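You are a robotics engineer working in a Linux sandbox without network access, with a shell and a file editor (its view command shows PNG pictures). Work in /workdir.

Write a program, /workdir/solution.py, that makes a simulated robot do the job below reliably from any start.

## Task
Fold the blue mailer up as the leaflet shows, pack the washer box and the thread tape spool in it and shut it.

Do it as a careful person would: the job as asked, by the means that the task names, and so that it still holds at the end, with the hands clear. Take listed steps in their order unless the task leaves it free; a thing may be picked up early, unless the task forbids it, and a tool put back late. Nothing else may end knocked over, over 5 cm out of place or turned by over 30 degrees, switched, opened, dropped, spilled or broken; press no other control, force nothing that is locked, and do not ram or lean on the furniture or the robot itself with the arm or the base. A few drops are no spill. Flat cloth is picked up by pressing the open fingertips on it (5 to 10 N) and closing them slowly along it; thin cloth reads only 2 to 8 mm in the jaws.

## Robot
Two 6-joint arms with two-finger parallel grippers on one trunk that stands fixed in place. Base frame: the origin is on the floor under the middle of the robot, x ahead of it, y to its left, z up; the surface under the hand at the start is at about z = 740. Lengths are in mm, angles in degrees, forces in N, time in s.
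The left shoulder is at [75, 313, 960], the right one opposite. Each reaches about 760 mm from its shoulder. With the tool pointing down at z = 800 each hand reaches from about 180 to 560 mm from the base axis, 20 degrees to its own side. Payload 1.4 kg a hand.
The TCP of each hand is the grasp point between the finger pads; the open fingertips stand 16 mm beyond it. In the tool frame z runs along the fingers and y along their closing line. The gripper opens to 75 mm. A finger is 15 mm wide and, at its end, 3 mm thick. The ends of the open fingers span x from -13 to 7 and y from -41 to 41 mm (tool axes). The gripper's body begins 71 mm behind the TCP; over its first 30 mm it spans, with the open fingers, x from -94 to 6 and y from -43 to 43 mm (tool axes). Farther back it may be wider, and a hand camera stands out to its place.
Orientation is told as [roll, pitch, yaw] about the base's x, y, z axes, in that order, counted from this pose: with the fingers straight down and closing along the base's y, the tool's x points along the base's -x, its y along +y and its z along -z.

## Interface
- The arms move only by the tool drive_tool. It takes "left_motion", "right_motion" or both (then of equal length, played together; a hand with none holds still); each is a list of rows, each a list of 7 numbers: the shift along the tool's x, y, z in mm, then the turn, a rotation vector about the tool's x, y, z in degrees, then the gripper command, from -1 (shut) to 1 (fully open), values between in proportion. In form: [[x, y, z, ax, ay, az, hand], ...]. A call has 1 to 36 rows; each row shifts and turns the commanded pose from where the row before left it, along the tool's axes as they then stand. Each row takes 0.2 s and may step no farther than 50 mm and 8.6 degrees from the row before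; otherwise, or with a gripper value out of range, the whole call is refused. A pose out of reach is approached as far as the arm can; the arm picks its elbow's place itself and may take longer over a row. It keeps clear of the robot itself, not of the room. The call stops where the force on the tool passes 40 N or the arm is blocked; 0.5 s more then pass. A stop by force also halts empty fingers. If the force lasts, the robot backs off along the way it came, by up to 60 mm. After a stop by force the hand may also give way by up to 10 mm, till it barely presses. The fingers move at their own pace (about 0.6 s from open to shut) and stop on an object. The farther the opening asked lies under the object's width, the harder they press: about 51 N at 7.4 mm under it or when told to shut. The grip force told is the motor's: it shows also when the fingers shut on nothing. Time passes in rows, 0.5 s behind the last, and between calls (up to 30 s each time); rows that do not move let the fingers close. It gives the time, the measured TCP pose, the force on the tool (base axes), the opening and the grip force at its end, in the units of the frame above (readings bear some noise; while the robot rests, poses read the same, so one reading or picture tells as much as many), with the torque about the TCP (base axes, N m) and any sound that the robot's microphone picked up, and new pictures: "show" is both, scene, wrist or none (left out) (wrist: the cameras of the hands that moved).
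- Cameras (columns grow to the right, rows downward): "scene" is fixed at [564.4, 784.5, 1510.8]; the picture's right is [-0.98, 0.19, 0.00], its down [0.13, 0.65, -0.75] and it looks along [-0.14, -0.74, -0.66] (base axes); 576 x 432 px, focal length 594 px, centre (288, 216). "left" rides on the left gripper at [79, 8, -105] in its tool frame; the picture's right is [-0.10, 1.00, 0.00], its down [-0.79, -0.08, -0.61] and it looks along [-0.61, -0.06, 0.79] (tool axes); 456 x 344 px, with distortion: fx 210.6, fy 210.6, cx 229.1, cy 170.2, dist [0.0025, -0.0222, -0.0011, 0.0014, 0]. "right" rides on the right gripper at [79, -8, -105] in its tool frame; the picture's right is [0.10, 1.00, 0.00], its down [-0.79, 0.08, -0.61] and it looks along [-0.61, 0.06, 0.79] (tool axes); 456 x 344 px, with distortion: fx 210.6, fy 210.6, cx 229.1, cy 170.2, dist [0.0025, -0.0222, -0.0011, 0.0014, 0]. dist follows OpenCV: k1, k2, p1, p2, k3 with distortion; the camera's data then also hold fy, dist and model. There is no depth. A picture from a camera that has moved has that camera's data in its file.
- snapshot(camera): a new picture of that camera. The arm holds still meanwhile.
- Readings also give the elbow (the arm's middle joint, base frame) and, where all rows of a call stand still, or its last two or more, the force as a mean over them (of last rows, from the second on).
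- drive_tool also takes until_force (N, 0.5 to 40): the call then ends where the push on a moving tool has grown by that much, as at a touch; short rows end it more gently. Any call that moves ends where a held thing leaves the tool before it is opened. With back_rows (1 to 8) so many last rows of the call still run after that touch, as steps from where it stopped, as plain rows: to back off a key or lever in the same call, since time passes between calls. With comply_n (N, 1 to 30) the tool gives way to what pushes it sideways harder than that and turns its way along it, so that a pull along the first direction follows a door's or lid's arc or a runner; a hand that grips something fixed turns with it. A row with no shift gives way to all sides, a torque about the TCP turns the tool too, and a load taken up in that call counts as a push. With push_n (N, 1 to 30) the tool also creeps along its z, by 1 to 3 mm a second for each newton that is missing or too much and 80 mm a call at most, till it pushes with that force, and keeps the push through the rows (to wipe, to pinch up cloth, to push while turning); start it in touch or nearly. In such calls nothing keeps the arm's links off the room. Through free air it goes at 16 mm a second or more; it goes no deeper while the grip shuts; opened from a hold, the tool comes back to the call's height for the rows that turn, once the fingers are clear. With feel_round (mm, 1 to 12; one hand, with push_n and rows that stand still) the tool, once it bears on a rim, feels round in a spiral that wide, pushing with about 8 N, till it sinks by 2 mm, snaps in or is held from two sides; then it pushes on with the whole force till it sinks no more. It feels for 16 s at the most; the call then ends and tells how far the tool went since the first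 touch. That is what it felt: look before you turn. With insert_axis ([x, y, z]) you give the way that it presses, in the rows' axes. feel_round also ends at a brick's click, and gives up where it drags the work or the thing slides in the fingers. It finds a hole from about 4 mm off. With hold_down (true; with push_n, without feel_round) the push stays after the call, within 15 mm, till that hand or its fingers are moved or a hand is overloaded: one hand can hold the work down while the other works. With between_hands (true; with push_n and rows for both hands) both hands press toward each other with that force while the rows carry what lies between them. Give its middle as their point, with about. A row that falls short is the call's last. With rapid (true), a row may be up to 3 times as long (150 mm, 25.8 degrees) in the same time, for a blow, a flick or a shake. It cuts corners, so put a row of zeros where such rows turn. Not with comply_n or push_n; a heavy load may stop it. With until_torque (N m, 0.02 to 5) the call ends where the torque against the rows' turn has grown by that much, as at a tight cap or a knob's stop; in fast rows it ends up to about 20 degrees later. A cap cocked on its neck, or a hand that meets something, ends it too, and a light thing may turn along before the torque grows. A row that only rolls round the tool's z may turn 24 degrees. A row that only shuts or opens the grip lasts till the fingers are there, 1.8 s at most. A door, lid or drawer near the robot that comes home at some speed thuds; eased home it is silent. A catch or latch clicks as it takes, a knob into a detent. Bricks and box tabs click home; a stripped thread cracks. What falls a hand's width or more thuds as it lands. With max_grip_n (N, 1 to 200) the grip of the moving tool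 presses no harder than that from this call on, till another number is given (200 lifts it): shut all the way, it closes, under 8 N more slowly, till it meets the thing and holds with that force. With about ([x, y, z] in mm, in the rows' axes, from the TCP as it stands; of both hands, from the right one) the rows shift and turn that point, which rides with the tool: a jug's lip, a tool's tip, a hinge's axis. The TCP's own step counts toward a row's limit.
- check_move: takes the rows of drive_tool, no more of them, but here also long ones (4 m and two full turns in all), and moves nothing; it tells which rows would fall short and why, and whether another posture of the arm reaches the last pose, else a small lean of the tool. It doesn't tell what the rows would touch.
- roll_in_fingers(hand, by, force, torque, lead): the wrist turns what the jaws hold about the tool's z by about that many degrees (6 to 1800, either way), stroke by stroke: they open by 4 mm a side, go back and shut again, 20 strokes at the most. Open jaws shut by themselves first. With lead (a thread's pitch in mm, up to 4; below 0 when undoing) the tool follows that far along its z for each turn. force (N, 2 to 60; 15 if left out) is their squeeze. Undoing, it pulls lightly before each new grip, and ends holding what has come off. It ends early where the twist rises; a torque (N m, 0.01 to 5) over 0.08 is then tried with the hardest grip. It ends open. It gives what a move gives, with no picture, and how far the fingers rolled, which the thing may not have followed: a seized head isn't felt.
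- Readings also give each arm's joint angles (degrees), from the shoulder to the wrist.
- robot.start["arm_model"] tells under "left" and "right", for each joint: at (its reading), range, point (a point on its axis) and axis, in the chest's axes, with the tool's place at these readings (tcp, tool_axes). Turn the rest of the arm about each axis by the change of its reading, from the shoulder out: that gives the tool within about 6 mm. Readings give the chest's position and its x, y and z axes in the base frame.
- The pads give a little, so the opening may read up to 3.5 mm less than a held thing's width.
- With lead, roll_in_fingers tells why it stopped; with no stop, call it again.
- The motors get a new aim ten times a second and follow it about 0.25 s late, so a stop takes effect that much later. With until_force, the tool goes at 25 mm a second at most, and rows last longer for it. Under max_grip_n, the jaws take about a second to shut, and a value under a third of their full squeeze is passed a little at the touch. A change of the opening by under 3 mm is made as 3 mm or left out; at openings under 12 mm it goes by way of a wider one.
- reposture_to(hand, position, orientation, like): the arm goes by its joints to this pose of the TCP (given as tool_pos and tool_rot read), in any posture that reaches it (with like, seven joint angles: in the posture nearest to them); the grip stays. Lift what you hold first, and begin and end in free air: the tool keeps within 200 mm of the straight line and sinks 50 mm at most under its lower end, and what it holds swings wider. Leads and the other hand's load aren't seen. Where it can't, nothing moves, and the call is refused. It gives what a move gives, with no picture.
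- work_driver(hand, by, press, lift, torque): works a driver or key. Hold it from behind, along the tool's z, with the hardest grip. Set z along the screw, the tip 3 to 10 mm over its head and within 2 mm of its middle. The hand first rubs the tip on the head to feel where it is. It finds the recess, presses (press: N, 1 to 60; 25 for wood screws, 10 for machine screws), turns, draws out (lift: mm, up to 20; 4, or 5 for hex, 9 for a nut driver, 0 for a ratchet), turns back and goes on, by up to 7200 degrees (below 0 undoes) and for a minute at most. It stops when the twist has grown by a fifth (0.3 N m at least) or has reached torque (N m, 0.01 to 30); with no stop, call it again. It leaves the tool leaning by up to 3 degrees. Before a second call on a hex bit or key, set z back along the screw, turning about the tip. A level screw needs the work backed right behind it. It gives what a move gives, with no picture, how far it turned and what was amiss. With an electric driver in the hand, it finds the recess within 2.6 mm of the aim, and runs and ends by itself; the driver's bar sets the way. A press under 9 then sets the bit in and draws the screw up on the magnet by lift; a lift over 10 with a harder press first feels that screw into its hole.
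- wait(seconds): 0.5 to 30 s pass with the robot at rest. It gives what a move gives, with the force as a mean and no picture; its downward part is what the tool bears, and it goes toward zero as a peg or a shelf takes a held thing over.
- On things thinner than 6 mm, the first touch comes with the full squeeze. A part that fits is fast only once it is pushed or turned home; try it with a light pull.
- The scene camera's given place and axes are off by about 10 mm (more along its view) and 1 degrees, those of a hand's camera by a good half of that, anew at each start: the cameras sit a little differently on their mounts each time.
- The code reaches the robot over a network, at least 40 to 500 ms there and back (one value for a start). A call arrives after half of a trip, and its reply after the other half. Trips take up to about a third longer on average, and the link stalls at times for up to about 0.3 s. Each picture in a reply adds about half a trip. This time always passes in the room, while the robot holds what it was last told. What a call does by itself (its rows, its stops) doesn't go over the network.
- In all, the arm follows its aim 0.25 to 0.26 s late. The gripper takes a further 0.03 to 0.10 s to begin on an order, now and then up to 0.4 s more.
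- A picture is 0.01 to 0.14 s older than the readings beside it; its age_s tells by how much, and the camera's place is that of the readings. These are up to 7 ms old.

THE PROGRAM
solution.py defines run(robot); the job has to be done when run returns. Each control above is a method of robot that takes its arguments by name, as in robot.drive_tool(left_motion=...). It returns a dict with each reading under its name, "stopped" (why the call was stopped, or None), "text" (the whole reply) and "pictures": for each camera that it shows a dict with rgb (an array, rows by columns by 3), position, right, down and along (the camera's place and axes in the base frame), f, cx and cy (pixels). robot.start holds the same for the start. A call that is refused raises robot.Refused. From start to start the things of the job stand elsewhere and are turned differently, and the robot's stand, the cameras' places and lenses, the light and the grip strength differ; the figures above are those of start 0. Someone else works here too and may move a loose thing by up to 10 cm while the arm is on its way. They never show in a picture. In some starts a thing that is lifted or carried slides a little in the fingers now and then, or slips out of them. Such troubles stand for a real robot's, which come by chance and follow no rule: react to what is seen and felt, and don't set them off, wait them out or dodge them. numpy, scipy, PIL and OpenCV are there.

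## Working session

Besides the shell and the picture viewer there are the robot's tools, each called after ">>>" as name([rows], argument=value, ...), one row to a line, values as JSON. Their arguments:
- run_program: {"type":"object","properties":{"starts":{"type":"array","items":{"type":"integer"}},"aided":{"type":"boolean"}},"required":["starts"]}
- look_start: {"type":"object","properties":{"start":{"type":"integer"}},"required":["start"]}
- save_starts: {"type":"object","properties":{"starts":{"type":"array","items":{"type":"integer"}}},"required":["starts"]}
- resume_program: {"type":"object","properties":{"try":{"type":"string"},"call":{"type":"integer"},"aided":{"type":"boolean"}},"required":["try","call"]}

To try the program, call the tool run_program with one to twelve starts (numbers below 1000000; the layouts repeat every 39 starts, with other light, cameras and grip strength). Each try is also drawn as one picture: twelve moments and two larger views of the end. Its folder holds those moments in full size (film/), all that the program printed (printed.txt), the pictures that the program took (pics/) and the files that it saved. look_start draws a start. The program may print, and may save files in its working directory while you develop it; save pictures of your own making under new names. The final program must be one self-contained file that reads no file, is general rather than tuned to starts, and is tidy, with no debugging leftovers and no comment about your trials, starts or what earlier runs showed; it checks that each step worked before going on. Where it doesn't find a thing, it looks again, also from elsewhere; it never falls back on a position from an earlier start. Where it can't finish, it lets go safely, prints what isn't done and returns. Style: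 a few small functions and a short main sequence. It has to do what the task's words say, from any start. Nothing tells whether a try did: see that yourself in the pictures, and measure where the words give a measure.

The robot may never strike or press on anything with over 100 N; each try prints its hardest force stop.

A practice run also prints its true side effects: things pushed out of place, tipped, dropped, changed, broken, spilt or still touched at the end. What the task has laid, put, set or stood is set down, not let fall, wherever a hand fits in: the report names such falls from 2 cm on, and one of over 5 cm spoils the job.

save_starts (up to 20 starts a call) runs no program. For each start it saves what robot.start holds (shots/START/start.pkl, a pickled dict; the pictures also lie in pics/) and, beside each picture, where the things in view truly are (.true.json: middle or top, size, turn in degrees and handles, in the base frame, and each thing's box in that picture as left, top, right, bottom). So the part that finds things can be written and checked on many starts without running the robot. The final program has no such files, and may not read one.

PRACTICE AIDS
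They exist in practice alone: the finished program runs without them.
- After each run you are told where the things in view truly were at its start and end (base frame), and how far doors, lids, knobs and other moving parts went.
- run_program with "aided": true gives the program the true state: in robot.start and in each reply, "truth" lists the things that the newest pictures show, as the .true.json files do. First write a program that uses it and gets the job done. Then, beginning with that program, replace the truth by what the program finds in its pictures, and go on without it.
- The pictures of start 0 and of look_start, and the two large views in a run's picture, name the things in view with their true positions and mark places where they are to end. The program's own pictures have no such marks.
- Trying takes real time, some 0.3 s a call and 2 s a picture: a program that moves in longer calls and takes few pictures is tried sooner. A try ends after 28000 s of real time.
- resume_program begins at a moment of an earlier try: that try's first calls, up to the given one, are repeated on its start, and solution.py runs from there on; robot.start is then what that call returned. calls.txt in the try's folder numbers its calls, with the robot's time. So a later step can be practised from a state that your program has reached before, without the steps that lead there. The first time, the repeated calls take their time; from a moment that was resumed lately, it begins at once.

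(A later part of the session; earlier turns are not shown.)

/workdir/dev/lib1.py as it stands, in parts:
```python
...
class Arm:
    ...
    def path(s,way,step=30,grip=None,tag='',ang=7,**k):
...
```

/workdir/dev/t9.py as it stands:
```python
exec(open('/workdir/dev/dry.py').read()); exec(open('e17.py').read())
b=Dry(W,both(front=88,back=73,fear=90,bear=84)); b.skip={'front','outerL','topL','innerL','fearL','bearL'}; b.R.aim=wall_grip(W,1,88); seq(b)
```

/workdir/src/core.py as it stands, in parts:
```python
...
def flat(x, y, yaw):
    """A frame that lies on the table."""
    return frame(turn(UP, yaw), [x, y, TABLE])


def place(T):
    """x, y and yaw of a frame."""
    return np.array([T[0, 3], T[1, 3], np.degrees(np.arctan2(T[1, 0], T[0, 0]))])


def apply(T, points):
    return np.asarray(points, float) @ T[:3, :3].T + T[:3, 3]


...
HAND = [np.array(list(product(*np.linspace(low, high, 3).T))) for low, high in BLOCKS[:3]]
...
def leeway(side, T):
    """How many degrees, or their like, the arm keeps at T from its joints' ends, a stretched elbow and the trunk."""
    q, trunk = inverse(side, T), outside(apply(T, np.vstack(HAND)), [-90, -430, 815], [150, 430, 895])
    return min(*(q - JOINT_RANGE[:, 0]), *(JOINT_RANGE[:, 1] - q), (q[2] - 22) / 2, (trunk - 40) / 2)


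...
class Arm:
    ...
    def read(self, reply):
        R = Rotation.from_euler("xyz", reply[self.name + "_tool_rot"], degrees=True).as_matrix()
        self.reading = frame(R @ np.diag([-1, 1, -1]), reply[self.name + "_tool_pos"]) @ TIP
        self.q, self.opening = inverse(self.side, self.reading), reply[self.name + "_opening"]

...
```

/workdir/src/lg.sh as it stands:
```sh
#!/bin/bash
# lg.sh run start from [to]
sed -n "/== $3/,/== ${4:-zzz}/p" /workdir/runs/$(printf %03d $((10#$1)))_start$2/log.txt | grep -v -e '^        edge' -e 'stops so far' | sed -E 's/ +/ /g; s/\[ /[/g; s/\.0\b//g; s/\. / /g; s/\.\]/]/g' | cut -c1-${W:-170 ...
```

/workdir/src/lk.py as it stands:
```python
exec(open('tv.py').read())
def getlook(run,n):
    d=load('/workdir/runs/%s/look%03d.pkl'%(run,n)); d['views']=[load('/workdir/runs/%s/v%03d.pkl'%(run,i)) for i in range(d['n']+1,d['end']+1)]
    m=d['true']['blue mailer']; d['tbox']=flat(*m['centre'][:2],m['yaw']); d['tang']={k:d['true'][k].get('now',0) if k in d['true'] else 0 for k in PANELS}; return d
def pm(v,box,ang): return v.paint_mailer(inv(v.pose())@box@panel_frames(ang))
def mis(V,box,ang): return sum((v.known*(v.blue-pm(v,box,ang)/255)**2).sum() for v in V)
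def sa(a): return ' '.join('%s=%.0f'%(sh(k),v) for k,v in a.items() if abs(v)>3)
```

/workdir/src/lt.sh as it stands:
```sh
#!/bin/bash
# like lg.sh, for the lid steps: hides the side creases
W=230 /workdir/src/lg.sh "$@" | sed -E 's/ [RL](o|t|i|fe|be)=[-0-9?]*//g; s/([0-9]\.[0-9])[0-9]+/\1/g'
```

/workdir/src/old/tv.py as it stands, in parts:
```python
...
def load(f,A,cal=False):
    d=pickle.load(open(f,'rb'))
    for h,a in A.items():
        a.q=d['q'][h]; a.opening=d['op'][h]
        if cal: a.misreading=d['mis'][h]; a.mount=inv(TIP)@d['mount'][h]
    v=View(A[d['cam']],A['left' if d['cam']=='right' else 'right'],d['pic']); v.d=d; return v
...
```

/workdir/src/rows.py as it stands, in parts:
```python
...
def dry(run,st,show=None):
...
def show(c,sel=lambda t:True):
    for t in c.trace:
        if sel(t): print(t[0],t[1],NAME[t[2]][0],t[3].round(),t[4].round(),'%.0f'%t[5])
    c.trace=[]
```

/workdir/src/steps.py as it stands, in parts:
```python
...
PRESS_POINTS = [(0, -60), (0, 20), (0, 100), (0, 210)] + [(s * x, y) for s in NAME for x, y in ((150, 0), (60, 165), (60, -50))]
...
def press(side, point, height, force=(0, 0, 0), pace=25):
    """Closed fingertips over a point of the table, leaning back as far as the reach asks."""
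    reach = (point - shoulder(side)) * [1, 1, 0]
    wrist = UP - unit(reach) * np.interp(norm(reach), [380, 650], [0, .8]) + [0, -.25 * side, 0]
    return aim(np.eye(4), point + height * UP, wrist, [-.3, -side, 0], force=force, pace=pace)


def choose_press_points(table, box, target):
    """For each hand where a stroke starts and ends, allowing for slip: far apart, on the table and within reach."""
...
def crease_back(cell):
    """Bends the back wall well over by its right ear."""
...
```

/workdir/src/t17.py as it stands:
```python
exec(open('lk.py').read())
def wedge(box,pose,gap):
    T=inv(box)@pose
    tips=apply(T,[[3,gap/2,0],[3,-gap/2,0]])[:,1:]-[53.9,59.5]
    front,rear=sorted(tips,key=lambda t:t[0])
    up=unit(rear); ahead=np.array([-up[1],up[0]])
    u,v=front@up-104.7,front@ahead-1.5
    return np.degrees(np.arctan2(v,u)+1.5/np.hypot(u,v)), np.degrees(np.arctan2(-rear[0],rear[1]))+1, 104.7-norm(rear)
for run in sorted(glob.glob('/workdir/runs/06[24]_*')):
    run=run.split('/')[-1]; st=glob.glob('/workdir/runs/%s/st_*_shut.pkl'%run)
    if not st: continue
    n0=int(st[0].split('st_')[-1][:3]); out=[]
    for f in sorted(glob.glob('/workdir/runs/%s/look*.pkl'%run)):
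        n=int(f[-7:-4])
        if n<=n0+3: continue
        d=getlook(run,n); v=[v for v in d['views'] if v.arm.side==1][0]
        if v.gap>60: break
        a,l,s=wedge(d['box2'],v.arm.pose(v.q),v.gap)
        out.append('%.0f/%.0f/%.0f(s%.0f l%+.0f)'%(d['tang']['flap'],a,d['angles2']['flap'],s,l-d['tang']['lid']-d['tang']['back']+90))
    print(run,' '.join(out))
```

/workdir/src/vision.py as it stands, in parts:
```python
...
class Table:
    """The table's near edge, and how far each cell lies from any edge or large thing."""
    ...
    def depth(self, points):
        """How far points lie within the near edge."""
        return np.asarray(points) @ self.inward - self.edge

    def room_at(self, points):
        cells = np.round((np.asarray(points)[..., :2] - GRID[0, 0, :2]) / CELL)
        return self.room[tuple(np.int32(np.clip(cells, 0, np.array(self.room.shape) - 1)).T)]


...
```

```bash
cd /workdir/src; ./lt.sh 64 6 shut | cut -c1-150; ./lt.sh 64 12 shut | cut -c1-150 | head -60; python3 t17.py
```

```text
== shut (call 239)
 TEXT 242 stopped in row 27 (right hand): the held thing left the tool; the commanded pose is now the measured one
 #243 shut:1440 t736 r p[2 -1 128] e[2.4 -5.6 -0.1] o35
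 LOOK 245 shut:1442 cpu 1.3 est [390.9 -1.4 -92.2] front=90 back=91 lid=30 flap=110 Rw=96 Lw=92
 true [388, -3, 741] -92 t0 front=90 back=91 lid=29 flap=112 Rw=96 Lw=93
 TEXT 246 stopped in row 1 (right hand): the held thing left the tool; the commanded pose is now the measured one
 #247 tighten_wedge:1429 t742 r p[3 3 123] e[3.4 -4.2 -2.7] o30.6
 LOOK 249 tighten_wedge:1430 cpu 1.3 est [387.9 -1.9 -92.1] front=91 back=90 lid=30 flap=121 Rw=98 Lw=93
 true [386, -2, 741] -92 t0 front=90 back=91 lid=28 flap=132 Rw=95 Lw=93
 #250 swing_lid:1418 t747 r p[1 -7 106] e[2.4 -0.8 -5.8] o32
 LOOK 252 swing_lid:1420 cpu 1.5 est [383 -0.3 -92 ] front=91 back=90 lid=43 flap=144 Rw=96 Lw=93
 true [381, -3, 741] -92 t0 front=90 back=91 lid=41 flap=138 Rw=95 Lw=93
 #253 swing_lid:1418 t752 r p[3 -22 72] e[3.3 -1.9 -5.9] o29.6
 LOOK 255 swing_lid:1420 cpu 1.6 est [381.3 -1.2 -91.8] front=89 back=93 lid=68 flap=143 Rw=96 Lw=93
 true [378, -3, 741] -92 t0 front=90 back=91 lid=70 flap=138 Rw=95 Lw=93
 #256 shut:1447 t757 r p[-1 -44 71] e[-1.2 2.7 -4.5] o66.6
 #257 shut:1448 t759 r p[-4 -51 56] e[-4.2 -0.2 2.8] o66.6
 #259 shut:1450 t778 r p[190 -25 148] e[0.6 -0.1 -1.7] o75.1
 LOOK 261 shut:1452 cpu 1.2 est [353.3 1.1 -92.2] front=90 back=92 lid=90 flap=88 Rw=96 Lw=93
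 true [350, -1, 741] -92 t0 front=89? back=91? lid=86? flap=93? Rw=95 Lw=93
end 778.5 cpu 51
== shut (call 239)
 #242 shut:1440 t657 r p[2 -3 134] e[2.3 -6.9 5.7] o35.6
 LOOK 244 shut:1442 cpu 1.4 est [396.8 0.3 -91.3] front=89 back=92 lid=25 flap=107 Rw=87 Lw=94
 true [406, 2, 741] -92 t0 front=90 back=91 lid=26 flap=105 Rw=94 Lw=96
 TEXT 245 stopped in row 1 (right hand): the held thing left the tool; the commanded pose is now the measured one
 #246 tighten_wedge:1429 t662 r p[3 -2 128] e[3.3 -7.7 2 ] o27.8
 LOOK 248 tighten_wedge:1430 cpu 1.2 est [397.9 -5.2 -91.2] front=89 back=93 lid=29 flap=113 Rw=89 Lw=91
 true [407, 2, 741] -91 t0 front=90 back=91 lid=32 flap=119 Rw=94 Lw=96
 TEXT 249 stopped in row 1 (right hand): the held thing left the tool; the commanded pose is now the measured one
 #250 tighten_wedge:1429 t667 r p[-1 -1 126] e[4.9 -6 2.6] o24.8
 LOOK 252 tighten_wedge:1430 cpu 1.3 est [398 -3.6 -91.3] front=90 back=92 lid=32 flap=114 Rw=85 Lw=92
 true [407, 2, 741] -91 t0 front=90 back=91 lid=33 flap=127 Rw=94 Lw=96
 TEXT 253 stopped in row 1 (right hand): the held thing left the tool; the commanded pose is now the measured one
 #254 tighten_wedge:1429 t672 r p[-1 -2 124] e[4.2 -7.3 2 ] o20.6
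 LOOK 256 tighten_wedge:1430 cpu 1.2 est [397.7 -3.9 -91.2] front=90 back=92 lid=33 flap=114 Rw=84 Lw=91
 true [407, 2, 741] -91 t0 front=90 back=91 lid=35 flap=138 Rw=94 Lw=96
 #257 tighten_wedge:1429 t675 r p[-1 1 125] e[4.9 -4.2 5.1] o17.1
 LOOK 259 tighten_wedge:1430 cpu 1.4 est [397.9 -2.2 -91.3] front=89 back=94 lid=25 flap=116 Rw=81 Lw=89
 true [407, 2, 741] -91 t0 front=90 back=91 lid=32 flap=147 Rw=94 Lw=96
 #260 tighten_wedge:1429 t678 r p[-1 5 125] e[3.4 -0.5 6 ] o16.7
 LOOK 262 tighten_wedge:1430 cpu 1.4 est [397.9 -4.6 -91.4] front=89 back=93 lid=26 flap=114 Rw=81 Lw=88
 true [407, 2, 742] -91 t0 front=90 back=91 lid=31 flap=152 Rw=94 Lw=96
TROUBLE shut the flap slips from the fingers
 #263 get_clear:1468 t683 r p[5 7 227] e[-0.4 2 -0.4] o40.8
 #264 get_clear:1469 t687 r p[187 -45 148] e[0.3 -2.1 -2.4] o72.8
 LOOK 266 attempt:1477 cpu 1.3 est [395.8 -1 -91.2] front=89 back=91 lid=18 flap=110 Rw=84 Lw=92
 true [404, 1, 741] -92 t0 front=90? back=91? lid=17? flap=88 Rw=94 Lw=96
 #267 shut:1440 t695 r p[5 5 125] e[4.8 1.2 -3.2] o35.6
 LOOK 269 shut:1442 cpu 1.3 est [383.7 -1.4 -94.7] front=90 back=91 lid=41 flap=89 Rw=84 Lw=93
 true [395, -1, 741] -95 t0 front=90 back=91 lid=41 flap=88 Rw=94 Lw=96
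 #270 tighten_wedge:1429 t698 r p[3 19 117] e[5.8 3.3 -5.7] o23.5
 LOOK 272 tighten_wedge:1430 cpu 1.3 est [382.6 -1 -95 ] front=89 back=91 lid=40 flap=88 Rw=84 Lw=94
 true [393, -1, 741] -95 t0 front=90 back=91 lid=40 flap=88 Rw=94 Lw=96
 #273 tighten_wedge:1429 t701 r p[2 22 112] e[5.8 4.8 -4.9] o11.3
 LOOK 275 tighten_wedge:1430 cpu 1.3 est [381.7 0.2 -95.3] front=90 back=91 lid=39 flap=89 Rw=89 Lw=94
 true [393, 0, 741] -95 t0 front=90 back=91 lid=38 flap=88 Rw=94 Lw=96
 #276 tighten_wedge:1429 t704 r p[1 23 107] e[5.7 4.7 -3.5] o0
 LOOK 278 tighten_wedge:1430 cpu 1.4 est [370.4 5.4 -101.8] front=92 back=96 lid=25 flap=114 Rw=98 Lw=96
 true [384, 1, 741] -97 t0 front=90 back=91 lid=27 flap=87 Rw=94 Lw=96
 #279 tighten_wedge:1429 t707 r p[3 34 102] e[6.4 4.2 -7.1] o0
 LOOK 281 tighten_wedge:1430 cpu 1.3 est [367 2.2 -99.2] front=89 back=95 lid=23 flap=105 Rw=100 Lw=93
 true [380, 1, 741] -98 t0 front=90 back=91 lid=27 flap=87 Rw=94 Lw=96
 #282 tighten_wedge:1429 t710 r p[0 35 98] e[7 3 -7.7] o0
 LOOK 284 tighten_wedge:1430 cpu 1.3 est [362.4 0.6 -99.3] front=89 back=96 lid=20 flap=106 Rw=101 Lw=91
 true [375, 2, 741] -98 t0 front=90 back=91 lid=25 flap=87 Rw=94 Lw=96
TROUBLE shut the flap slips from the fingers
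 #285 get_clear:1468 t714 r p[3 40 219] e[0.2 1.6 4.7] o24
 #286 get_clear:1469 t718 r p[189 19 150] e[-1 0.9 0.3] o75
 LOOK 288 attempt:1477 cpu 1.2 est [355.2 1.6 -96.9] front=89 back=94 lid=17 flap=92 Rw=96 Lw=91
 true [362, 4, 741] -98 t0 front=90? back=91? lid=21? flap=87 Rw=94 Lw=96
 #289 shut:1440 t726 r p[6 -13 124] e[5.8 -17.2 -4.9] o35.9
 LOOK 291 shut:1442 cpu 1.3 est [354.1 1 -97.4] front=89 back=92 lid=52 flap=89 Rw=96 Lw=92
 true [362, 4, 741] -98 t0 front=90 back=91 lid=52 flap=87 Rw=94 Lw=96
 #292 tighten_wedge:1429 t729 r p[7 -7 116] e[8.6 -12.5 -6.9] o23.4
 LOOK 294 tighten_wedge:1430 cpu 1.3 est [366.2 -3.9 -94.7] front=74 back=89 lid=60 flap=90 Rw=96 Lw=92
 true [378, 2, 741] -95 t0 front=90 back=91 lid=58 flap=87 Rw=94 Lw=96
 #295 tighten_wedge:1429 t732 r p[2 -19 109] e[8.9 -11.9 -7.5] o11.6
 LOOK 297 tighten_wedge:1430 cpu 1.2 est [380 -4.3 -93.7] front=74 back=92 lid=61 flap=89 Rw=96 Lw=92
 true [389, 1, 741] -94 t0 front=90 back=91 lid=62 flap=87 Rw=94 Lw=96
 #298 tighten_wedge:1429 t734 r p[1 -33 103] e[9 -12.4 -7.5] o0
062_start13 107/105/108(s22 l+1) 117/116/119(s25 l+1) 126/126/130(s26 l+0) 127/126/131(s28 l-0) 126/122/138(s26 l-0)
062_start29 110/110/109(s26 l+0) 120/122/125(s28 l-0) 122/121/124(s29 l-0) 120/117/135(s28 l-0)
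062_start36 104/105/107(s22 l+0) 113/115/117(s23 l+1) 122/124/126(s26 l+0) 128/129/136(s30 l-0) 127/126/136(s28 l-0)
062_start43 110/109/109(s25 l+0) 124/124/126(s28 l-0) 124/125/138(s29 l-1) 122/120/140(s27 l-1)
062_start57 114/110/115(s24 l-0) 122/120/125(s27 l-1) 124/123/125(s30 l-1) 122/119/131(s29 l-1)
064_start1 112/110/112(s25 l+0) 122/119/125(s27 l-0) 123/122/124(s28 l-1) 120/116/134(s26 l-0)
064_start10 111/109/112(s24 l-0) 125/122/126(s28 l+0) 128/125/135(s30 l-0) 126/122/138(s30 l-0)
064_start11 117/110/119(s24 l-1) 126/120/126(s26 l-1) 128/123/130(s29 l-2) 125/122/137(s29 l-2)
064_start12 105/102/107(s22 l+1) 119/116/113(s24 l+1) 127/125/114(s26 l+1) 138/137/114(s26 l+1) 147/143/116(s24 l-5) 152/150/114(s28 l+2)
064_start2 107/105/108(s20 l+0) 123/122/126(s26 l+0) 125/122/130(s29 l-0) 123/121/126(s29 l-0)
064_start3 121/116/124(s26 l+0) 122/119/124(s30 l-1) 116/112/122(s29 l-1)
064_start5 109/105/109(s23 l+1) 118/116/112(s23 l+1) 128/126/123(s25 l+0) 131/128/131(s28 l+0) 130/129/123(s29 l-1)
064_start6 112/113/110(s28 l-0) 132/133/121(s35 l-2) 138/136/144(s40 l-2) 138/137/143(s38 l+1)
064_start7 106/106/106(s22 l-1) 133/133/131(s32 l-1) 133/133/127(s33 l-1) 132/131/134(s33 l-0)
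064_start9 113/109/116(s23 l-0) 123/118/126(s25 l-1) 122/120/125(s28 l-1) 118/116/130(s28 l-1)
```

```bash
cd /workdir/src; for s in 1 12 2 5 3 11 6; do echo "--- $s"; grep -n -B3 -A1 TROUBLE ../runs/064_start$s/log.txt | grep -v 'edge ' | sed -E 's/ +/ /g; s/\[ /[/g; s/\.0\b//g; s/\. / /g; s/\.\]/]/g' | cut -c1-210 | head -24; done
```

```text
--- 1
34- TEXT 36 right hand out of reach, approached as far as the arm can: row 3 (row 3: the arm would meet the other arm; short by 23 mm and 3 degrees)
35- TEXT 36 stopped in row 4 (left hand): the arm was blocked (arm near the other arm); the commanded pose is now the measured one
36- #36 stroke:878 t54 r p[20 153 110] e[0 0 0] o37.6 | l p[-21 -5 111] e[0 0 0] o37.4
38- #37 get_clear:1468 t59 r p[46 151 113] e[-3.5 1.9 -3.3] o61.5
--- 12
9- #10 reach_round:1225 t16 l p[-343 -14 99] e[1.2 0 0.5] o75
10- #12 reach_round:1227 t19 l p[-357 11 8] e[0.9 -1.5 4.3] o75
11- #14 pick:1239 t24 l p[-359 12 27] e[-0.4 -0.2 -3.2] o0
12:TROUBLE clear_way the thread tape spool wasn't caught
13- #15 get_clear:1468 t27 r p[-62 226 325] e[-1 0.3 -1.5] o75
--
59- TEXT 59 right hand out of reach, approached as far as the arm can: row 1 (row 1: the arm would meet the other arm; short by 32 mm and 4 degrees)
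60- TEXT 59 stopped in row 1 (left hand): the arm was blocked (hand on the other arm); the commanded pose is now the measured one
61- #59 stroke:878 t113 r p[19 165 110] e[0 0 0] o74.8 | l p[38 -0 116] e[0 0 0] o74.2
63- TEXT 60 right hand out of reach, approached as far as the arm can: row 8 (row 8: the arm would meet the other arm; short by 22 mm and 1 degrees)
--
79- #80 swing_floor:953 t152 r p[77 53 5] e[21.5 -31.3 0.5] o0
80- #82 swing_floor:955 t164 l p[-119 98 142] e[-68.5 -19.4 -14.2] o74.6
81- #84 swing_floor:959 t173 l p[-88 -50 109] e[-44.4 -27.8 -11.9] o0
82:TROUBLE swing_floor the front wall wasn't caught
83- #85 get_clear:1468 t176 r p[89 95 128] e[1.1 -23.7 37 ] o24
--
266- #260 tighten_wedge:1429 t678 r p[-1 5 125] e[3.4 -0.5 6 ] o16.7
267- LOOK 262 tighten_wedge:1430 cpu 1.4 est [397.9 -4.6 -91.4] front=89 back=93 lid=26 flap=114 Ro=92 Rt=87 Ri=82 Rfe=95 Rbe=95 Rw=81 Lo=89 Lt=90 Li=80 Lfe=94 Lbe=95 Lw=88
268- true [407, 2, 742] -91 t0 front=90 back=91 lid=31 flap=152 Ro=90 Rt=93 Ri=86 Rfe=90? Rbe=90 Rw=94 Lo=90? Lt=93 Li=86 Lfe=90? Lbe=90? Lw=96
269:TROUBLE shut the flap slips from the fingers
270- #263 get_clear:1468 t683 r p[5 7 227] e[-0.4 2 -0.4] o40.8
--
289- #282 tighten_wedge:1429 t710 r p[0 35 98] e[7 3 -7.7] o0
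--- 2
58- TEXT 67 the right forearm leant on something, up to 13 N
59- TEXT 67 stopped in row 19 (right hand): the arm was blocked; the commanded pose is now the measured one
60- #67 crease_back:1001 t147 r p[169 81 50] e[0 0 0] o45.5
61:TROUBLE crease_back stopped in row 19 (right hand): the arm was blocked; the commanded pose is now the measured one
62- #68 get_clear:1468 t150 r p[199 100 151] e[0.1 -0.1 2.3] o69.3
--- 5
64- TEXT 74 the right forearm leant on something, up to 11 N
65- TEXT 74 stopped in row 20 (right hand): the arm was blocked; the commanded pose is now the measured one
66- #74 crease_back:1001 t164 r p[166 78 46] e[0 0 0] o44.1
67:TROUBLE crease_back stopped in row 20 (right hand): the arm was blocked; the commanded pose is now the measured one
68- #75 get_clear:1468 t167 r p[195 109 141] e[-0.9 9.2 -1.8] o68
--- 3
9- #10 reach_round:1225 t15 l p[-306 58 78] e[-0.6 -1.5 -2.3] o75
10- #12 reach_round:1227 t18 l p[-328 124 8] e[0.8 -3.5 2.1] o75
11- #14 pick:1239 t23 l p[-330 128 30] e[-0.4 0.1 -2.4] o0
12:TROUBLE clear_way the thread tape spool wasn't caught
13- #15 get_clear:1468 t26 r p[156 38 325] e[-0.4 0.5 -1.8] o75
--- 11
180- #183 fold_wing:1360 t476 r p[192 -60 150] e[0.5 -1.7 0.2] o74.9
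181- LOOK 184 fold_wing:1361 cpu 0.7 est [408.7 -10.2 -90.4] front=88 back=89 Ro=91 Rt=83 Ri=84 Rfe=96 Rbe=92 Rw=83 Lo=90 Lt=88 Li=86 Lfe=90 Lbe=92
182- true [404, -16, 742] -91 t0 front=89 back=90 Ro=90? Rt=93 Ri=86? Rfe=90? Rbe=90? Rw=86 Lo=90 Lt=93 Li=87 Lfe=90 Lbe=90
183:TROUBLE fold_first_wing a wing doesn't stay in
184- #185 get_clear:1468 t479 l p[-117 54 160] e[-1.6 1.6 -3.2] o26.4
--- 6
156- #154 let_go:989 t496 l p[-192 -44 146] e[-1.4 -3.3 -4.1] o73.4
157- LOOK 156 fold_side:1153 cpu 1.8 est [389.4 -2.5 -91 ] front=90 back=89 Ro=51 Rt=60 Ri=58 Rfe=96 Rbe=91 Lo=90 Lt=89 Li=90 Lfe=91 Lbe=90
158- true [383, -4, 741] -91 t0 front=90? back=91? Ro=52 Rt=57 Ri=60 Rfe=90 Rbe=89 Lo=90 Lt=93 Li=86 Lfe=90 Lbe=90
159:TROUBLE fold_side the side has sprung open
160- LOOK 158 attempt:1477 cpu 1.4 est [389.7 -2.5 -90.9] front=90 back=90 Ro=51 Rt=60 Ri=59 Rfe=95 Rbe=91 Lo=90 Lt=89 Li=90 Lfe=91 Lbe=91
```

```bash
cd /workdir/src; cat dry.py t9.py; cat t19.py
```

```text
exec(open('tv.py').read())
# dry run of a step on a stub cell: prints joints/leeway of each aim
class Stub(Cell):
    def __init__(s,y,angles={},verbose=False):
        s.arms=mkarms(); s.bench=s.box=flat(400,y,-90+y/10); s.angles={**dict.fromkeys(PANELS,0),**angles}; s.holder=s.held=s.grip=None; s.clicked=True; s.tries=0; s.out=[]; s.goods={}
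        for h,a in s.arms.items(): a.aim=home(s.box,h); a.q=a.wanted=inverse(h,a.aim.pose); a.opening=2.5; a.lead=np.zeros(6)
    def move(s,ways,**k):
        for h,w in ways.items():
            for a in w: s.out.append((caller(),h,a)); s.arms[h].aim=a; s.arms[h].q=inverse(h,a.pose)
    def wait(s,t): pass
    def look(s,*g):
        if g: s.angles.update(g[0])
    def show(s,below=8):
        for c,h,a in s.out:
            l=leeway(h,a.pose)
            if l<below: print('  ',c,NAME[h][0],apply(inv(s.bench),a.pose[:3,3]).round(),inverse(h,a.pose).round(),'%.0f'%l)
        s.out=[]
def check(*a): pass
def handpts(gap):
    D=[0,2,8,16,26,36,46,56,72,87]; TH=[3,3.4,4.5,5.9,7.6,11.6,15.8,20,24,27]; XM=[-4,-6,-12,-20.6,-28.8,-37,-45.6,-54,-68,-72]
    P={'tip':[],'fing':[]}
    for d in np.arange(0,88,4.):
        for x in np.linspace(np.interp(d,D,XM),6,6):
            for y in (0,np.interp(d,D,TH)*np.interp(x,[np.interp(d,D,XM),6],[.5,1])):
                for s in(-1,1): P['tip' if d<25 else 'fing'].append([x,s*(gap/2+y),-d])
    P['palm']=np.mgrid[-94:7:10,-43:44:8.6,-117:-86:10].reshape(3,-1).T
    a=np.arange(0,360,30); P['cyl']=[[-44+32*cos(t),32*sin(t),-d] for t in a for d in range(117,200,12)]
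    P['cam']=np.r_[np.mgrid[60:101:10,-22:23:11,-146:-109:12].reshape(3,-1).T,np.linspace([-10,0,-150],[80,0,-135],10)]
    return {k:np.array(v,float) for k,v in P.items()}
def armpts(side,q,gap):
    T=forward(side,q)[0]; H={k:apply(T,v) for k,v in handpts(gap).items()}
    J5=apply(T,[-44,0,-182.3]); R=turn([0,0,side],q[0])@turn([0,1,0],q[1]+q[2]-90+q[3]); a=np.arange(0,360,30)
    H['hous']=np.array([J5+R@[32*cos(t),32*sin(t),d] for t in a for d in range(0,91,15)]+[J5+R@[-74+36*cos(t),w,36*sin(t)] for t in a for w in (-36,0,36)])
    return H
def pdist(X,poly):
    poly=np.array(poly,float); a=poly; b=np.roll(poly,-1,0); p=X[:,None,:2]
    t=np.clip(((p-a)*(b-a)).sum(-1)/(((b-a)**2).sum(-1)+1e-9),0,1); d=np.linalg.norm(p-a-t[...,None]*(b-a),axis=-1).min(1)
    ins=(((a[:,1]>p[...,1])!=(b[:,1]>p[...,1]))&(p[...,0]<(b[:,0]-a[:,0])*(p[...,1]-a[:,1])/(b[:,1]-a[:,1]+1e-12)+a[:,0])).sum(1)%2==1
    return np.hypot(np.where(ins,0,d),np.maximum(abs(X[:,2]-1.5)-1.5,0))
def sweep(c,angles,skip=(),near=12,tip=2,lee=8,n=3,pair=True):
    """clearances along the recorded ways, with the box at the bench"""
    from scipy.spatial import cKDTree
    fr=dict(zip(PANELS,c.bench@panel_frames(angles))); last=dict(getattr(c,'from_',{h:home(c.bench,h) for h in NAME}))
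    clip=lambda h,a:np.clip(inverse(h,a.pose),*(JOINT_RANGE+[1,-1]).T)
    for who,h,a in c.out:
        out={}
        for s in np.linspace(0,1,n+1)[1:]:
            H=armpts(h,clip(h,last[h])*(1-s)+s*clip(h,a),last[h].gap*(1-s)+s*a.gap)
            for k,X in H.items():
                for nme,F in fr.items():
                    if any(w in nme for w in skip) and k in('tip','fing'): continue
                    d=pdist(apply(inv(F),X),PANELS[nme][3]).min()
                    if d<(tip if k=='tip' else near if k!='fing' else near/2): out[k+':'+sh(nme)]=min(d,out.get(k+':'+sh(nme),99))
                if k!='tip' and X[:,2].min()-TABLE<near: out[k+':table']=min(X[:,2].min()-TABLE,out.get(k+':table',99))
            if pair:
                d=cKDTree(np.vstack(list(armpts(-h,clip(-h,last[-h]),last[-h].gap).values()))).query(np.vstack(list(H.values())))[0].min()
                if d<60: out['OTHER']=min(d,out.get('OTHER',99))
        last[h]=a; l=leeway(h,a.pose)
        if out or l<lee: print('  ',who,NAME[h][0],apply(inv(c.bench),a.pose[:3,3]).round(),('%s lee %.0f'%(inverse(h,a.pose).round(),l)) if l<lee else '',' '.join('%s=%.0f'%kv for kv in out.items()))
    c.out=[]; c.from_=last
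exec(open('dry.py').read())
E4={named(s,w+' ear'):88 for s in NAME for w in ('front','back')}
for y in (0,-76):
    print('=====',y)
    c=Stub(y,dict(front=82,back=42)); c.box=c.bench@frame(turn(UP,-10)); crease_back(c); c.show(7)
    for side in (1,-1):
      for wall in (1,-1):
        c=Stub(y,dict(front=86,back=74)); fold_ear(c,side,wall); c.show(7)
    for side in (-1,1):
        A=dict(front=86,back=74,**E4); c=Stub(y,A); fold_side(c,side); c.show(7)
        A.update({named(side,k):v for k,v in zip(('outer','top','inner'),(52,48,63))}); c=Stub(y,A); c.holder=-side; c.held=c.arms[-side].aim; fold_side(c,side); c.out=c.out[:6]; print('sprung'); sweep(c,A,near=12,tip=4,lee=7,skip=['outer'])
    c=Stub(y,dict(FOLDED)); fold_first_wing(c); fold_flap(c); fold_second_wing(c); c.angles['flap']=62
    tighten_wedge=lambda c:0; shut(c); c.show(7)
exec(open('tv.py').read())
ims=[]
def px(p): return np.int32((np.asarray(p)[...,:2]-GRID[0,0,:2])/CELL)[...,::-1]
for run in sys.argv[1:]:
    f=sorted(glob.glob('/workdir/runs/%s/st_*_clearS.pkl'%run))[0]; c=load(f)['cell']; V=[v for v,*_ in c.sights[0]]
    c.table=Table(V,c.lays[0])
    im=top_image(V).copy()
    e=cv2.morphologyEx(np.uint8(c.table.room>0),cv2.MORPH_GRADIENT,np.ones((2,2)))>0; im[e]=(0,0,255)
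    goal=choose_edge_pose(c.table)
    lays=route(c.box,goal,choose_turning_place(c.table,c.box,goal)) if 'route' in globals() else None
    if lays is None:
        lays=[c.box]
        for _ in range(14): lays.append(next_lay(c.table,lays[-1],goal))
    for i,l in enumerate(lays):
        for p in px(rim_points(l,{})[RIM_IS_CUT]): cv2.circle(im,tuple(map(int,p)),0,(255,255,255) if i<len(lays)-1 else (0,255,0))
    im=np.ascontiguousarray(im[::-1,::-1]); cv2.putText(im,run[9:]+' n%d'%len(lays),(5,15),0,.5,(0,255,255)); ims.append(im)
sheet(ims,3,1.15)
```

```bash
cd /workdir/src; W=200 ./lg.sh 64 12 clearS front | cut -c1-200 | grep -v "^ LOOK.*see_blank" | head -90
```

```text
== clearS (call 7)
 #10 reach_round:1225 t16 l p[-343 -14 99] e[1.2 0 0.5] o75
 #12 reach_round:1227 t19 l p[-357 11 8] e[0.9 -1.5 4.3] o75
 #14 pick:1239 t24 l p[-359 12 27] e[-0.4 -0.2 -3.2] o0
TROUBLE clear_way the thread tape spool wasn't caught
 #15 get_clear:1468 t27 r p[-62 226 325] e[-1 0.3 -1.5] o75
 #16 get_clear:1469 t28 r p[-46 120 150] e[-0.1 -0.7 0 ] o75
 #17 get_clear:1468 t31 l p[-349 -2 133] e[0.1 1.7 -4.1] o24
 #18 get_clear:1469 t33 l p[-295 -166 148] e[0.3 0.6 -1.8] o75
 LOOK 20 attempt:1477 cpu 1.1 est [238.3 -127.8 -139.1] 
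 true [251, -128, 741] -139 t0 
 #21 reach_round:1225 t38 l p[-343 -16 105] e[-2.1 -0.8 6.5] o75
 #23 reach_round:1225 t41 l p[-454 -14 94] e[1.6 -1.4 3.9] o75
 #25 reach_round:1227 t44 l p[-448 35 11] e[-2 -3.3 5.8] o75
 #27 pick:1239 t48 l p[-446 35 29] e[0.5 -4.1 -2.2] o51.3
 #28 put:1251 t50 l p[-514 -42 29] e[2.1 -2.9 -2.1] o51.3
 true [251, -128, 741] -139 t0 
 #30 put:1253 t52 l p[-515 -42 10] e[1.1 -2.5 4.7] o51.3
 true [251, -128, 741] -139 t0 
 #32 put:1256 t54 l p[-501 -58 103] e[-1.2 -0.8 -0.6] o59.3
 true [251, -128, 741] -139 t0 
== clearW (call 32)
 #34 reach_round:1225 t58 l p[-254 -52 104] e[-0.4 -1.3 5.2] o75
 #36 reach_round:1227 t62 l p[-285 -59 7] e[1.2 -2.4 3 ] o75
 #38 pick:1239 t65 l p[-286 -56 32] e[0.6 -0.1 1.8] o43.8
 #39 put:1251 t69 l p[-593 -132 33] e[0.4 -0.6 3.5] o43.8
 true [251, -128, 741] -139 t0 
 #41 put:1253 t71 l p[-591 -133 9] e[2.5 -1.6 5.4] o43.8
 true [251, -128, 741] -139 t0 
 #43 put:1256 t74 l p[-581 -138 107] e[1.3 0.9 0 ] o51.8
 true [251, -128, 741] -139 t0 
== slide (call 43)
 #46 stroke:878 t83 r p[-45 143 129] e[1.7 3.5 -0.6] o74.6 | l p[-239 -45 134] e[1.5 -0 3.5] o74.8
 LOOK 48 stroke:880 cpu 0.9 est [281.9 -66.7 -135.3] 
 true [293, -64, 742] -136 t0 
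 #49 stroke:878 t92 r p[-47 150 128] e[1.7 5.2 -1.5] o74.9 | l p[-239 -39 131] e[2.6 1.8 1.3] o74.8
 LOOK 51 stroke:880 cpu 0.8 est [325 -3.1 -131.2] 
 true [335, -1, 742] -132 t0 
 #52 stroke:878 t101 r p[-117 194 128] e[-2.2 4.3 -1.5] o74.8 | l p[-88 -79 132] e[0.7 -0.1 2 ] o74.9
 LOOK 54 stroke:880 cpu 0.8 est [372.6 68.2 -127.1] 
 true [382, 69, 742] -127 t0 
 #55 stroke:878 t109 r p[-114 192 127] e[1.9 2.2 -2.8] o74.9 | l p[-23 -61 130] e[1.6 -0.9 -0 ] o74.9
 LOOK 57 stroke:880 cpu 0.9 est [413.5 137.6 -120.2] 
 true [424, 137, 742] -120 t0 
 TEXT 58 left hand out of reach, approached as far as the arm can: row 2 (row 2: the arm would meet the other arm; short by 12 mm and 1 degrees)
 TEXT 58 right hand out of reach, approached as far as the arm can: row 2 (row 2: the arm would meet the other arm; short by 19 mm and 2 degrees)
 TEXT 59 left hand out of reach, approached as far as the arm can: row 1 (row 1: the arm would meet the other arm; short by 22 mm and 2 degrees)
 TEXT 59 right hand out of reach, approached as far as the arm can: row 1 (row 1: the arm would meet the other arm; short by 32 mm and 4 degrees)
 TEXT 59 stopped in row 1 (left hand): the arm was blocked (hand on the other arm); the commanded pose is now the measured one
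 #59 stroke:878 t113 r p[19 165 110] e[0 0 0] o74.8 | l p[38 -0 116] e[0 0 0] o74.2
TROUBLE slide_to_edge stopped in row 1 (left hand): the arm was blocked (hand on the other arm); the commanded pose is now the measured one
 TEXT 60 right hand out of reach, approached as far as the arm can: row 8 (row 8: the arm would meet the other arm; short by 22 mm and 1 degrees)
 TEXT 61 right hand out of reach, approached as far as the arm can: row 1 (row 1: the arm would meet the other arm; short by 34 mm and 2 degrees)
 TEXT 62 right hand out of reach, approached as far as the arm can: row 1 (row 1: the arm would meet the other arm; short by 36 mm and 2 degrees)
 #62 get_clear:1468 t117 r p[54 173 134] e[0 0 0] o74.6
 LOOK 64 attempt:1477 cpu 1.3 est [412.1 138.9 -119.8] 
 true [424, 137, 742] -120 t0 
== measure (call 62)
 #65 measure_arms:900 t122 r p[263 78 142] e[3.6 -10.9 31.8] o75 | l p[-15 -55 90] e[-48.7 -14.6 -19.6] o74.6
 #68 measure_arms:900 t127 r p[244 116 180] e[0.6 -10 29.6] o75 | l p[-38 -23 131] e[-47.3 -14.4 -18.7] o74.6
 #71 measure_arms:900 t133 r p[280 159 144] e[-1.4 -11.6 24.2] o75 | l p[-92 -49 108] e[-43.6 -30.5 -12.4] o74.6
 #74 measure_arms:900 t140 r p[243 113 149] e[3.5 -10.3 28.7] o75 | l p[-36 -25 97] e[-50 -19.2 -23 ] o74.6
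 #77 measure_arms:900 t144 r p[319 108 178] e[3.2 -1.5 28.5] o75 | l p[-45 -98 137] e[-31.9 -19.1 -13.4] o74.6
 LOOK 79 measure_arms:900 cpu 2.8 est [413.8 135.7 -120.1] 
 true [424, 137, 742] -120 t0 
== swing (call 77)
 #80 swing_floor:953 t152 r p[77 53 5] e[21.5 -31.3 0.5] o0
 #82 swing_floor:955 t164 l p[-119 98 142] e[-68.5 -19.4 -14.2] o74.6
 #84 swing_floor:959 t173 l p[-88 -50 109] e[-44.4 -27.8 -11.9] o0
TROUBLE swing_floor the front wall wasn't caught
 #85 get_clear:1468 t176 r p[89 95 128] e[1.1 -23.7 37 ] o24
 #86 get_clear:1469 t178 r p[315 106 178] e[0.8 -2.1 28 ] o74.9
 #87 get_clear:1468 t181 l p[-99 -75 209] e[-31 -26.1 -10.1] o24
 #88 get_clear:1469 t185 l p[-47 -102 136] e[-32.6 -20 -14.2] o72.5
 LOOK 90 attempt:1477 cpu 1.4 est [415.3 136.1 -121.3] 
 true [425, 137, 742] -122 t0 
 #91 swing_floor:953 t192 r p[58 85 4] e[2.8 1.1 -1.1] o0
 #93 swing_floor:955 t205 l p[-50 120 159] e[-0.3 2.4 2.7] o72.6
 #95 swing_floor:959 t214 l p[-43 -22 124] e[0.8 -0.7 2.3] o2.6
 #96 swing_floor:962 t217 r p[312 115 152] e[-0.3 1.7 1.9] o75
== front (call 96)
```

```bash
cd /workdir/src; cat > t21.py <<'E'
exec(open('tv.py').read())
import re
def explain(table,box,target):
    def ease(side, ends):
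        poses = [press(side, end, 5).pose for end in ends]
        return min(leeway(side, pose) for pose in poses), min(table.room_at(ends) - 25), min(440 - table.depth(apply(pose, np.vstack(HAND))).max() for pose in poses)
    ends = [np.array([apply(pose, [*point, 0]) for pose in (box, target)]) for point in PRESS_POINTS]
    for p,e in zip(PRESS_POINTS,ends): print(p,e[0,:2].round(),np.round(ease(1,e)),np.round(ease(-1,e)))
    print({s:apply(inv(box),e[0])[:2].round() for s,e in choose_press_points(table,box,target).items()})
c=load('/workdir/runs/064_start12/st_062_measure.pkl')['cell']
c.table=Table([v for v,*_ in c.sights[0]],c.lays[0])
print(place(c.edge_pose),c.table.edge)
explain(c.table,flat(413.5,137.6,-120.2),c.edge_pose)
f=glob.glob('/workdir/runs/064_start1/st_*_measure.pkl')[0]
c=load(f)['cell']; c.table=Table([v for v,*_ in c.sights[0]],c.lays[0]); print(place(c.edge_pose),[place(l) for l in c.lays])
explain(c.table,c.lays[-2],c.edge_pose)
E
python3 t21.py; W=200 ./lg.sh 64 1 slide measure | grep -v true
```

```text
[ 400.8  136.6 -121. ] 108
(0, -60) [362. 168.] [ 32.  -3. 320.] [ 48.  -3. 324.]
(0, 20) [431. 128.] [ 30.  73. 247.] [ 40.  73. 255.]
(0, 100) [500.  87.] [ 28. 150. 174.] [ 36. 150. 201.]
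(0, 210) [595.  32.] [22. 43. 76.] [ 26.  43. 124.]
(150, 0) [338.   8.] [ 40.  87. 229.] [ 41.  87. 235.]
(60, 165) [526.   3.] [ 31. 109. 102.] [ 31. 109. 142.]
(60, -50) [340. 111.] [ 36.  17. 297.] [ 45.  17. 299.]
(-150, 0) [489. 267.] [ -4.  17. 300.] [ 38.  17. 316.]
(-60, 165) [586. 106.] [ 14.  84. 129.] [ 30.  84. 171.]
(-60, -50) [400. 215.] [ 24.  -5. 324.] [ 44.  -5. 330.]
{1: array([150.,  -0.]), -1: array([-60., 165.])}
[ 426.2   82.9 -121. ] [array([ 348.5,  -16.4, -127.1]), array([ 406.8,   48. , -122.6]), array([ 430.8,   89.2, -122. ])]
(0, -60) [356.  80.] [ 35.  23. 322.] [ 43.  23. 322.]
(0, 20) [424.  37.] [ 33.  84. 248.] [ 38.  84. 265.]
(0, 100) [491.  -6.] [ 31. 157. 175.] [ 34. 157. 210.]
(0, 210) [584. -65.] [ 25. 124.  77.] [ 21. 124. 130.]
(150, 0) [326. -78.] [ 42. 113. 233.] [ 37. 113. 256.]
(60, 165) [513. -92.] [ 33. 164. 104.] [ 26. 164. 153.]
(60, -50) [332.  24.] [ 39.  57. 301.] [ 42.  57. 302.]
(-150, 0) [488. 174.] [  8.  20. 295.] [ 37.  20. 314.]
(-60, 165) [578.   9.] [ 20. 150. 129.] [ 27. 150. 176.]
(-60, -50) [397. 125.] [ 29.  -3. 324.] [ 40.  -3. 325.]
{1: array([150.,  -0.]), -1: array([-150.,   -0.])}
== slide (call 30)
 #33 stroke:878 t52 r p[-111 214 126] e[2 4.2 -4.4] o75 | l p[-92 -59 131] e[1 0.6 1 ] o75
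 LOOK 35 stroke:880 cpu 0.8 est [405.2 49.8 -122.4] 
 TEXT 36 left hand out of reach, approached as far as the arm can: row 3 (row 3: the arm would meet the other arm; short by 21 mm and 3 degrees)
 TEXT 36 right hand out of reach, approached as far as the arm can: row 3 (row 3: the arm would meet the other arm; short by 23 mm and 3 degrees)
 TEXT 36 stopped in row 4 (left hand): the arm was blocked (arm near the other arm); the commanded pose is now the measured one
 #36 stroke:878 t54 r p[20 153 110] e[0 0 0] o37.6 | l p[-21 -5 111] e[0 0 0] o37.4
TROUBLE slide_to_edge stopped in row 4 (left hand): the arm was blocked (arm near the other arm); the commanded pose is now the measured one
 #37 get_clear:1468 t59 r p[46 151 113] e[-3.5 1.9 -3.3] o61.5
 #38 get_clear:1469 t62 r p[231 84 146] e[-1.2 2.3 -3.5] o74.5
 #39 get_clear:1468 t67 l p[-33 -21 125] e[0.4 -0.7 4 ] o61.1
 #40 get_clear:1469 t70 l p[-88 -123 153] e[0.8 -1.5 3.4] o74.1
 LOOK 42 attempt:1477 cpu 1.3 est [400.1 48.5 -122.3] 
 #44 stroke:878 t81 r p[88 3 130] e[-1.8 4.3 0 ] o75 | l p[-123 158 130] e[1.2 0.6 -0.4] o75
 LOOK 46 stroke:880 cpu 0.9 est [430.8 89.2 -122 ] 
== measure (call 44)
```

```bash
cd /workdir/src; ls ../runs/064_start2/st_* | head -9 | tail -4; W=200 ./lg.sh 64 2 front earRF ; cat > t22.py <<'E'
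exec(open('rows.py').read())
st=os.path.basename(glob.glob('/workdir/runs/064_start2/st_*_back.pkl')[0])[:-4]
c=dry('064_start2',st)
print(place(c.box),place(c.bench),c.angles['back'])
crease_back(c); show(c,lambda t:t[0]==c.trace[0][0] and t[1]%2==0)
E
python3 t22.py
```

```text
../runs/064_start2/st_059_front.pkl
../runs/064_start2/st_064_back.pkl
../runs/064_start2/st_075_earRF.pkl
../runs/064_start2/st_082_earRB.pkl
== front (call 59)
 #61 crease_front:972 t121 l p[115 19 26] e[-4.4 4 3 ] o2.4
 #63 crease_front:978 t136 l p[-40 -57 39] e[4 0.3 3.3] o2.4
 #64 let_go:989 t141 l p[-178 -83 150] e[0.7 -1 -0.2] o74.5
 LOOK 66 crease_front:981 cpu 1.3 est [400.8 2.2 -98.5] front=82 back=43
 true [409, -2, 742] -99 t0 front=82 back=42?
== back (call 64)
 TEXT 67 the right forearm leant on something, up to 13 N
 TEXT 67 stopped in row 19 (right hand): the arm was blocked; the commanded pose is now the measured one
 #67 crease_back:1001 t147 r p[169 81 50] e[0 0 0] o45.5
TROUBLE crease_back stopped in row 19 (right hand): the arm was blocked; the commanded pose is now the measured one
 #68 get_clear:1468 t150 r p[199 100 151] e[0.1 -0.1 2.3] o69.3
 #69 get_clear:1469 t154 r p[199 -23 152] e[1.7 -1.5 2.2] o74.9
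 LOOK 71 attempt:1477 cpu 1.4 est [400.8 2.8 -98.4] front=82 back=43
 true [409, -2, 742] -99 t0 front=82 back=42?
 TEXT 72 the right forearm leant on something, up to 12 N
 #72 crease_back:1001 t161 r p[101 68 28] e[-2.6 -3.4 -0.7] o2.1
 #73 crease_back:1004 t165 r p[103 30 27] e[-0.9 1.4 4.3] o2.1
 #75 crease_back:1006 t183 r p[198 -22 150] e[-0.4 -0.1 -0.3] o74.9
 LOOK 77 crease_back:1008 cpu 1.3 est [399.9 4.1 -96.4] front=81 back=80
 true [409, -1, 741] -97 t0 front=82? back=137?
== earRF (call 75)
[400.8   2.2 -98.5] [400.   0. -90.] 42.835331489708175
crease_back:248 2 r [ -3.  13. 119.  37.  53.  17.] [194. -15. 145.] 7
crease_back:248 4 r [ -3.  18. 116.  38.  54.  28.] [191.  -4. 138.] 7
crease_back:248 6 r [ -3.  22. 113.  40.  55.  40.] [189.   7. 128.] 7
crease_back:248 8 r [ -4.  27. 110.  41.  56.  52.] [188.  20. 117.] 7
crease_back:248 10 r [ -4.  31. 107.  42.  57.  63.] [187.  33. 103.] 8
crease_back:248 12 r [ -4.  36. 104.  44.  59.  75.] [189.  46.  86.] 8
crease_back:248 14 r [ -5.  40. 102.  45.  60.  87.] [192.  58.  67.] 8
crease_back:248 16 r [-3. 48. 91. 54. 59. 94.] [183.  71.  52.] 9
crease_back:248 18 r [-1. 61. 73. 70. 57. 96.] [160.  78.  43.] 11
crease_back:248 20 r [ 2. 67. 64. 76. 55. 99.] [134.  77.  35.] 12
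crease_back:248 22 r [  6.  67.  64.  73.  54. 103.] [104.  72.  29.] 12
crease_back:248 24 r [  6.  67.  64.  73.  54. 103.] [104.  72.  29.] 12
```

```bash
cd /workdir; ls shots | tr '\n' ' '; ls shots/2 shots/2/* | head -20; python3 - <<'E'
import json,glob
print(json.dumps(json.load(open(glob.glob('/workdir/shots/2/**/*scene*.true.json',recursive=True)[0])))[:1800])
E
```

```text
0 1 10 11 12 13 14 15 16 17 18 19 2 20 21 22 23 24 25 26 27 28 29 3 30 31 32 33 34 35 36 37 38 4 5 6 7 8 9 shots/2/start.pkl

shots/2:
pics
start.pkl

shots/2/pics:
000_left.json
000_left.png
000_left.true.json
000_right.json
000_right.png
000_right.true.json
000_scene.json
000_scene.png
000_scene.true.json
{"time_s": 0.0, "things": [{"name": "blue mailer", "centre": [339.0, -33.0, 741.0], "size": [176.0, 108.0, 3.0], "yaw": -106.0, "tilt": 0, "foot_top_z": [740.0, 743.0], "box": [274, 204, 358, 278]}, {"name": "washer box", "centre": [510.0, 216.0, 749.0], "size": [65.0, 45.0, 18.0], "yaw": -42.0, "tilt": 0, "foot_top_z": [740.0, 758.0], "box": [283, 357, 333, 398]}, {"name": "blue mailer inside", "top": [343.0, -34.0, 743.0], "size": [132.0, 81.0], "yaw": -106.0}, {"name": "thread tape spool", "centre": [591.0, 116.0, 748.0], "size": [52.0, 52.0, 16.0], "yaw": 61.0, "tilt": 0, "foot_top_z": [740.0, 756.0], "box": [209, 335, 245, 370]}, {"name": "blue mailer right outer wall", "centre": [308.0, -146.0, 741.0], "moves": "turns", "axis": [-0.96, 0.27, 0.0], "pivot": [315.0, -118.0, 741.0], "now": -0.0, "shut_open": [90.0, 0.0], "box": [266, 186, 327, 214]}, {"name": "blue mailer right wall top", "centre": [299.0, -177.0, 741.0], "moves": "turns", "axis": [-0.96, 0.27, 0.0], "pivot": [300.0, -174.0, 741.0], "now": 0.0, "shut_open": [90.0, 0.0], "box": [268, 185, 317, 195]}, {"name": "blue mailer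 right front ear", "centre": [231.0, -115.0, 741.0], "handles": [[230.0, -134.0, 741.0]], "moves": "turns", "axis": [-0.96, 0.27, 0.0], "pivot": [236.0, -92.0, 741.0], "now": -0.0, "shut_open": [90.0, 0.0], "box": [322, 186, 355, 204]}, {"name": "blue mailer right back ear", "centre": [389.0, -160.0, 741.0], "handles": [[380.0, -176.0, 741.0]], "moves": "turns", "axis": [-0.96, 0.27, 0.0], "pivot": [397.0, -137.0, 741.0], "now": 0.0, "shut_open": [90.0, 0.0], "box": [244, 199, 273, 219]}, {"name": "blue mailer right inner wall", "centre": [290.0, -208.0, 741.0], "handles": [[284.0, -228.0, 741.0]], "moves": "turns", "axis": [-0.96, 0.27, 0.0], "pivot": [298.0, -180.0, 741.0], "now": 0
```

```bash
cd /workdir; python3 - <<'E'
import json,glob
names=set()
for s in range(39):
    T={}
    for f in glob.glob('shots/%d/pics/*.true.json'%s):
        for t in json.load(open(f))['things']: T[t['name']]=t
    names|=set(T)
    if s==2:
        for k,t in T.items():
            if 'mailer' not in k: print(t)
print([n for n in names if 'mailer' not in n])
E
grep -h "leant\|rammed\|blocked" runs/06[24]_*/log.txt | sed -E 's/TEXT [0-9]+//' | sort | uniq -c
```

```text
{'name': 'washer box', 'centre': [510.0, 216.0, 749.0], 'size': [65.0, 45.0, 18.0], 'yaw': -42.0, 'tilt': 0, 'foot_top_z': [740.0, 758.0]}
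{'name': 'thread tape spool', 'centre': [591.0, 116.0, 748.0], 'size': [52.0, 52.0, 16.0], 'yaw': 61.0, 'tilt': 0, 'foot_top_z': [740.0, 756.0]}
['washer box', 'leaflet', 'thread tape spool']
      1      stopped in row 1 (left hand): the arm was blocked (hand on the other arm); the commanded pose is now the measured one
      1      stopped in row 19 (right hand): the arm was blocked; the commanded pose is now the measured one
      1      stopped in row 20 (right hand): the arm was blocked; the commanded pose is now the measured one
      1      stopped in row 4 (left hand): the arm was blocked (arm near the other arm); the commanded pose is now the measured one
      1      the right forearm leant on something, up to 11 N
      1      the right forearm leant on something, up to 12 N
      1      the right forearm leant on something, up to 13 N
      1      the right forearm leant on something, up to 5 N
      1      the right forearm leant on something, up to 7 N
      1      the right forearm leant on something, up to 8 N
      1 TROUBLE crease_back stopped in row 19 (right hand): the arm was blocked; the commanded pose is now the measured one
      1 TROUBLE crease_back stopped in row 20 (right hand): the arm was blocked; the commanded pose is now the measured one
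      1 TROUBLE slide_to_edge stopped in row 1 (left hand): the arm was blocked (hand on the other arm); the commanded pose is now the measured one
      1 TROUBLE slide_to_edge stopped in row 4 (left hand): the arm was blocked (arm near the other arm); the commanded pose is now the measured one
```

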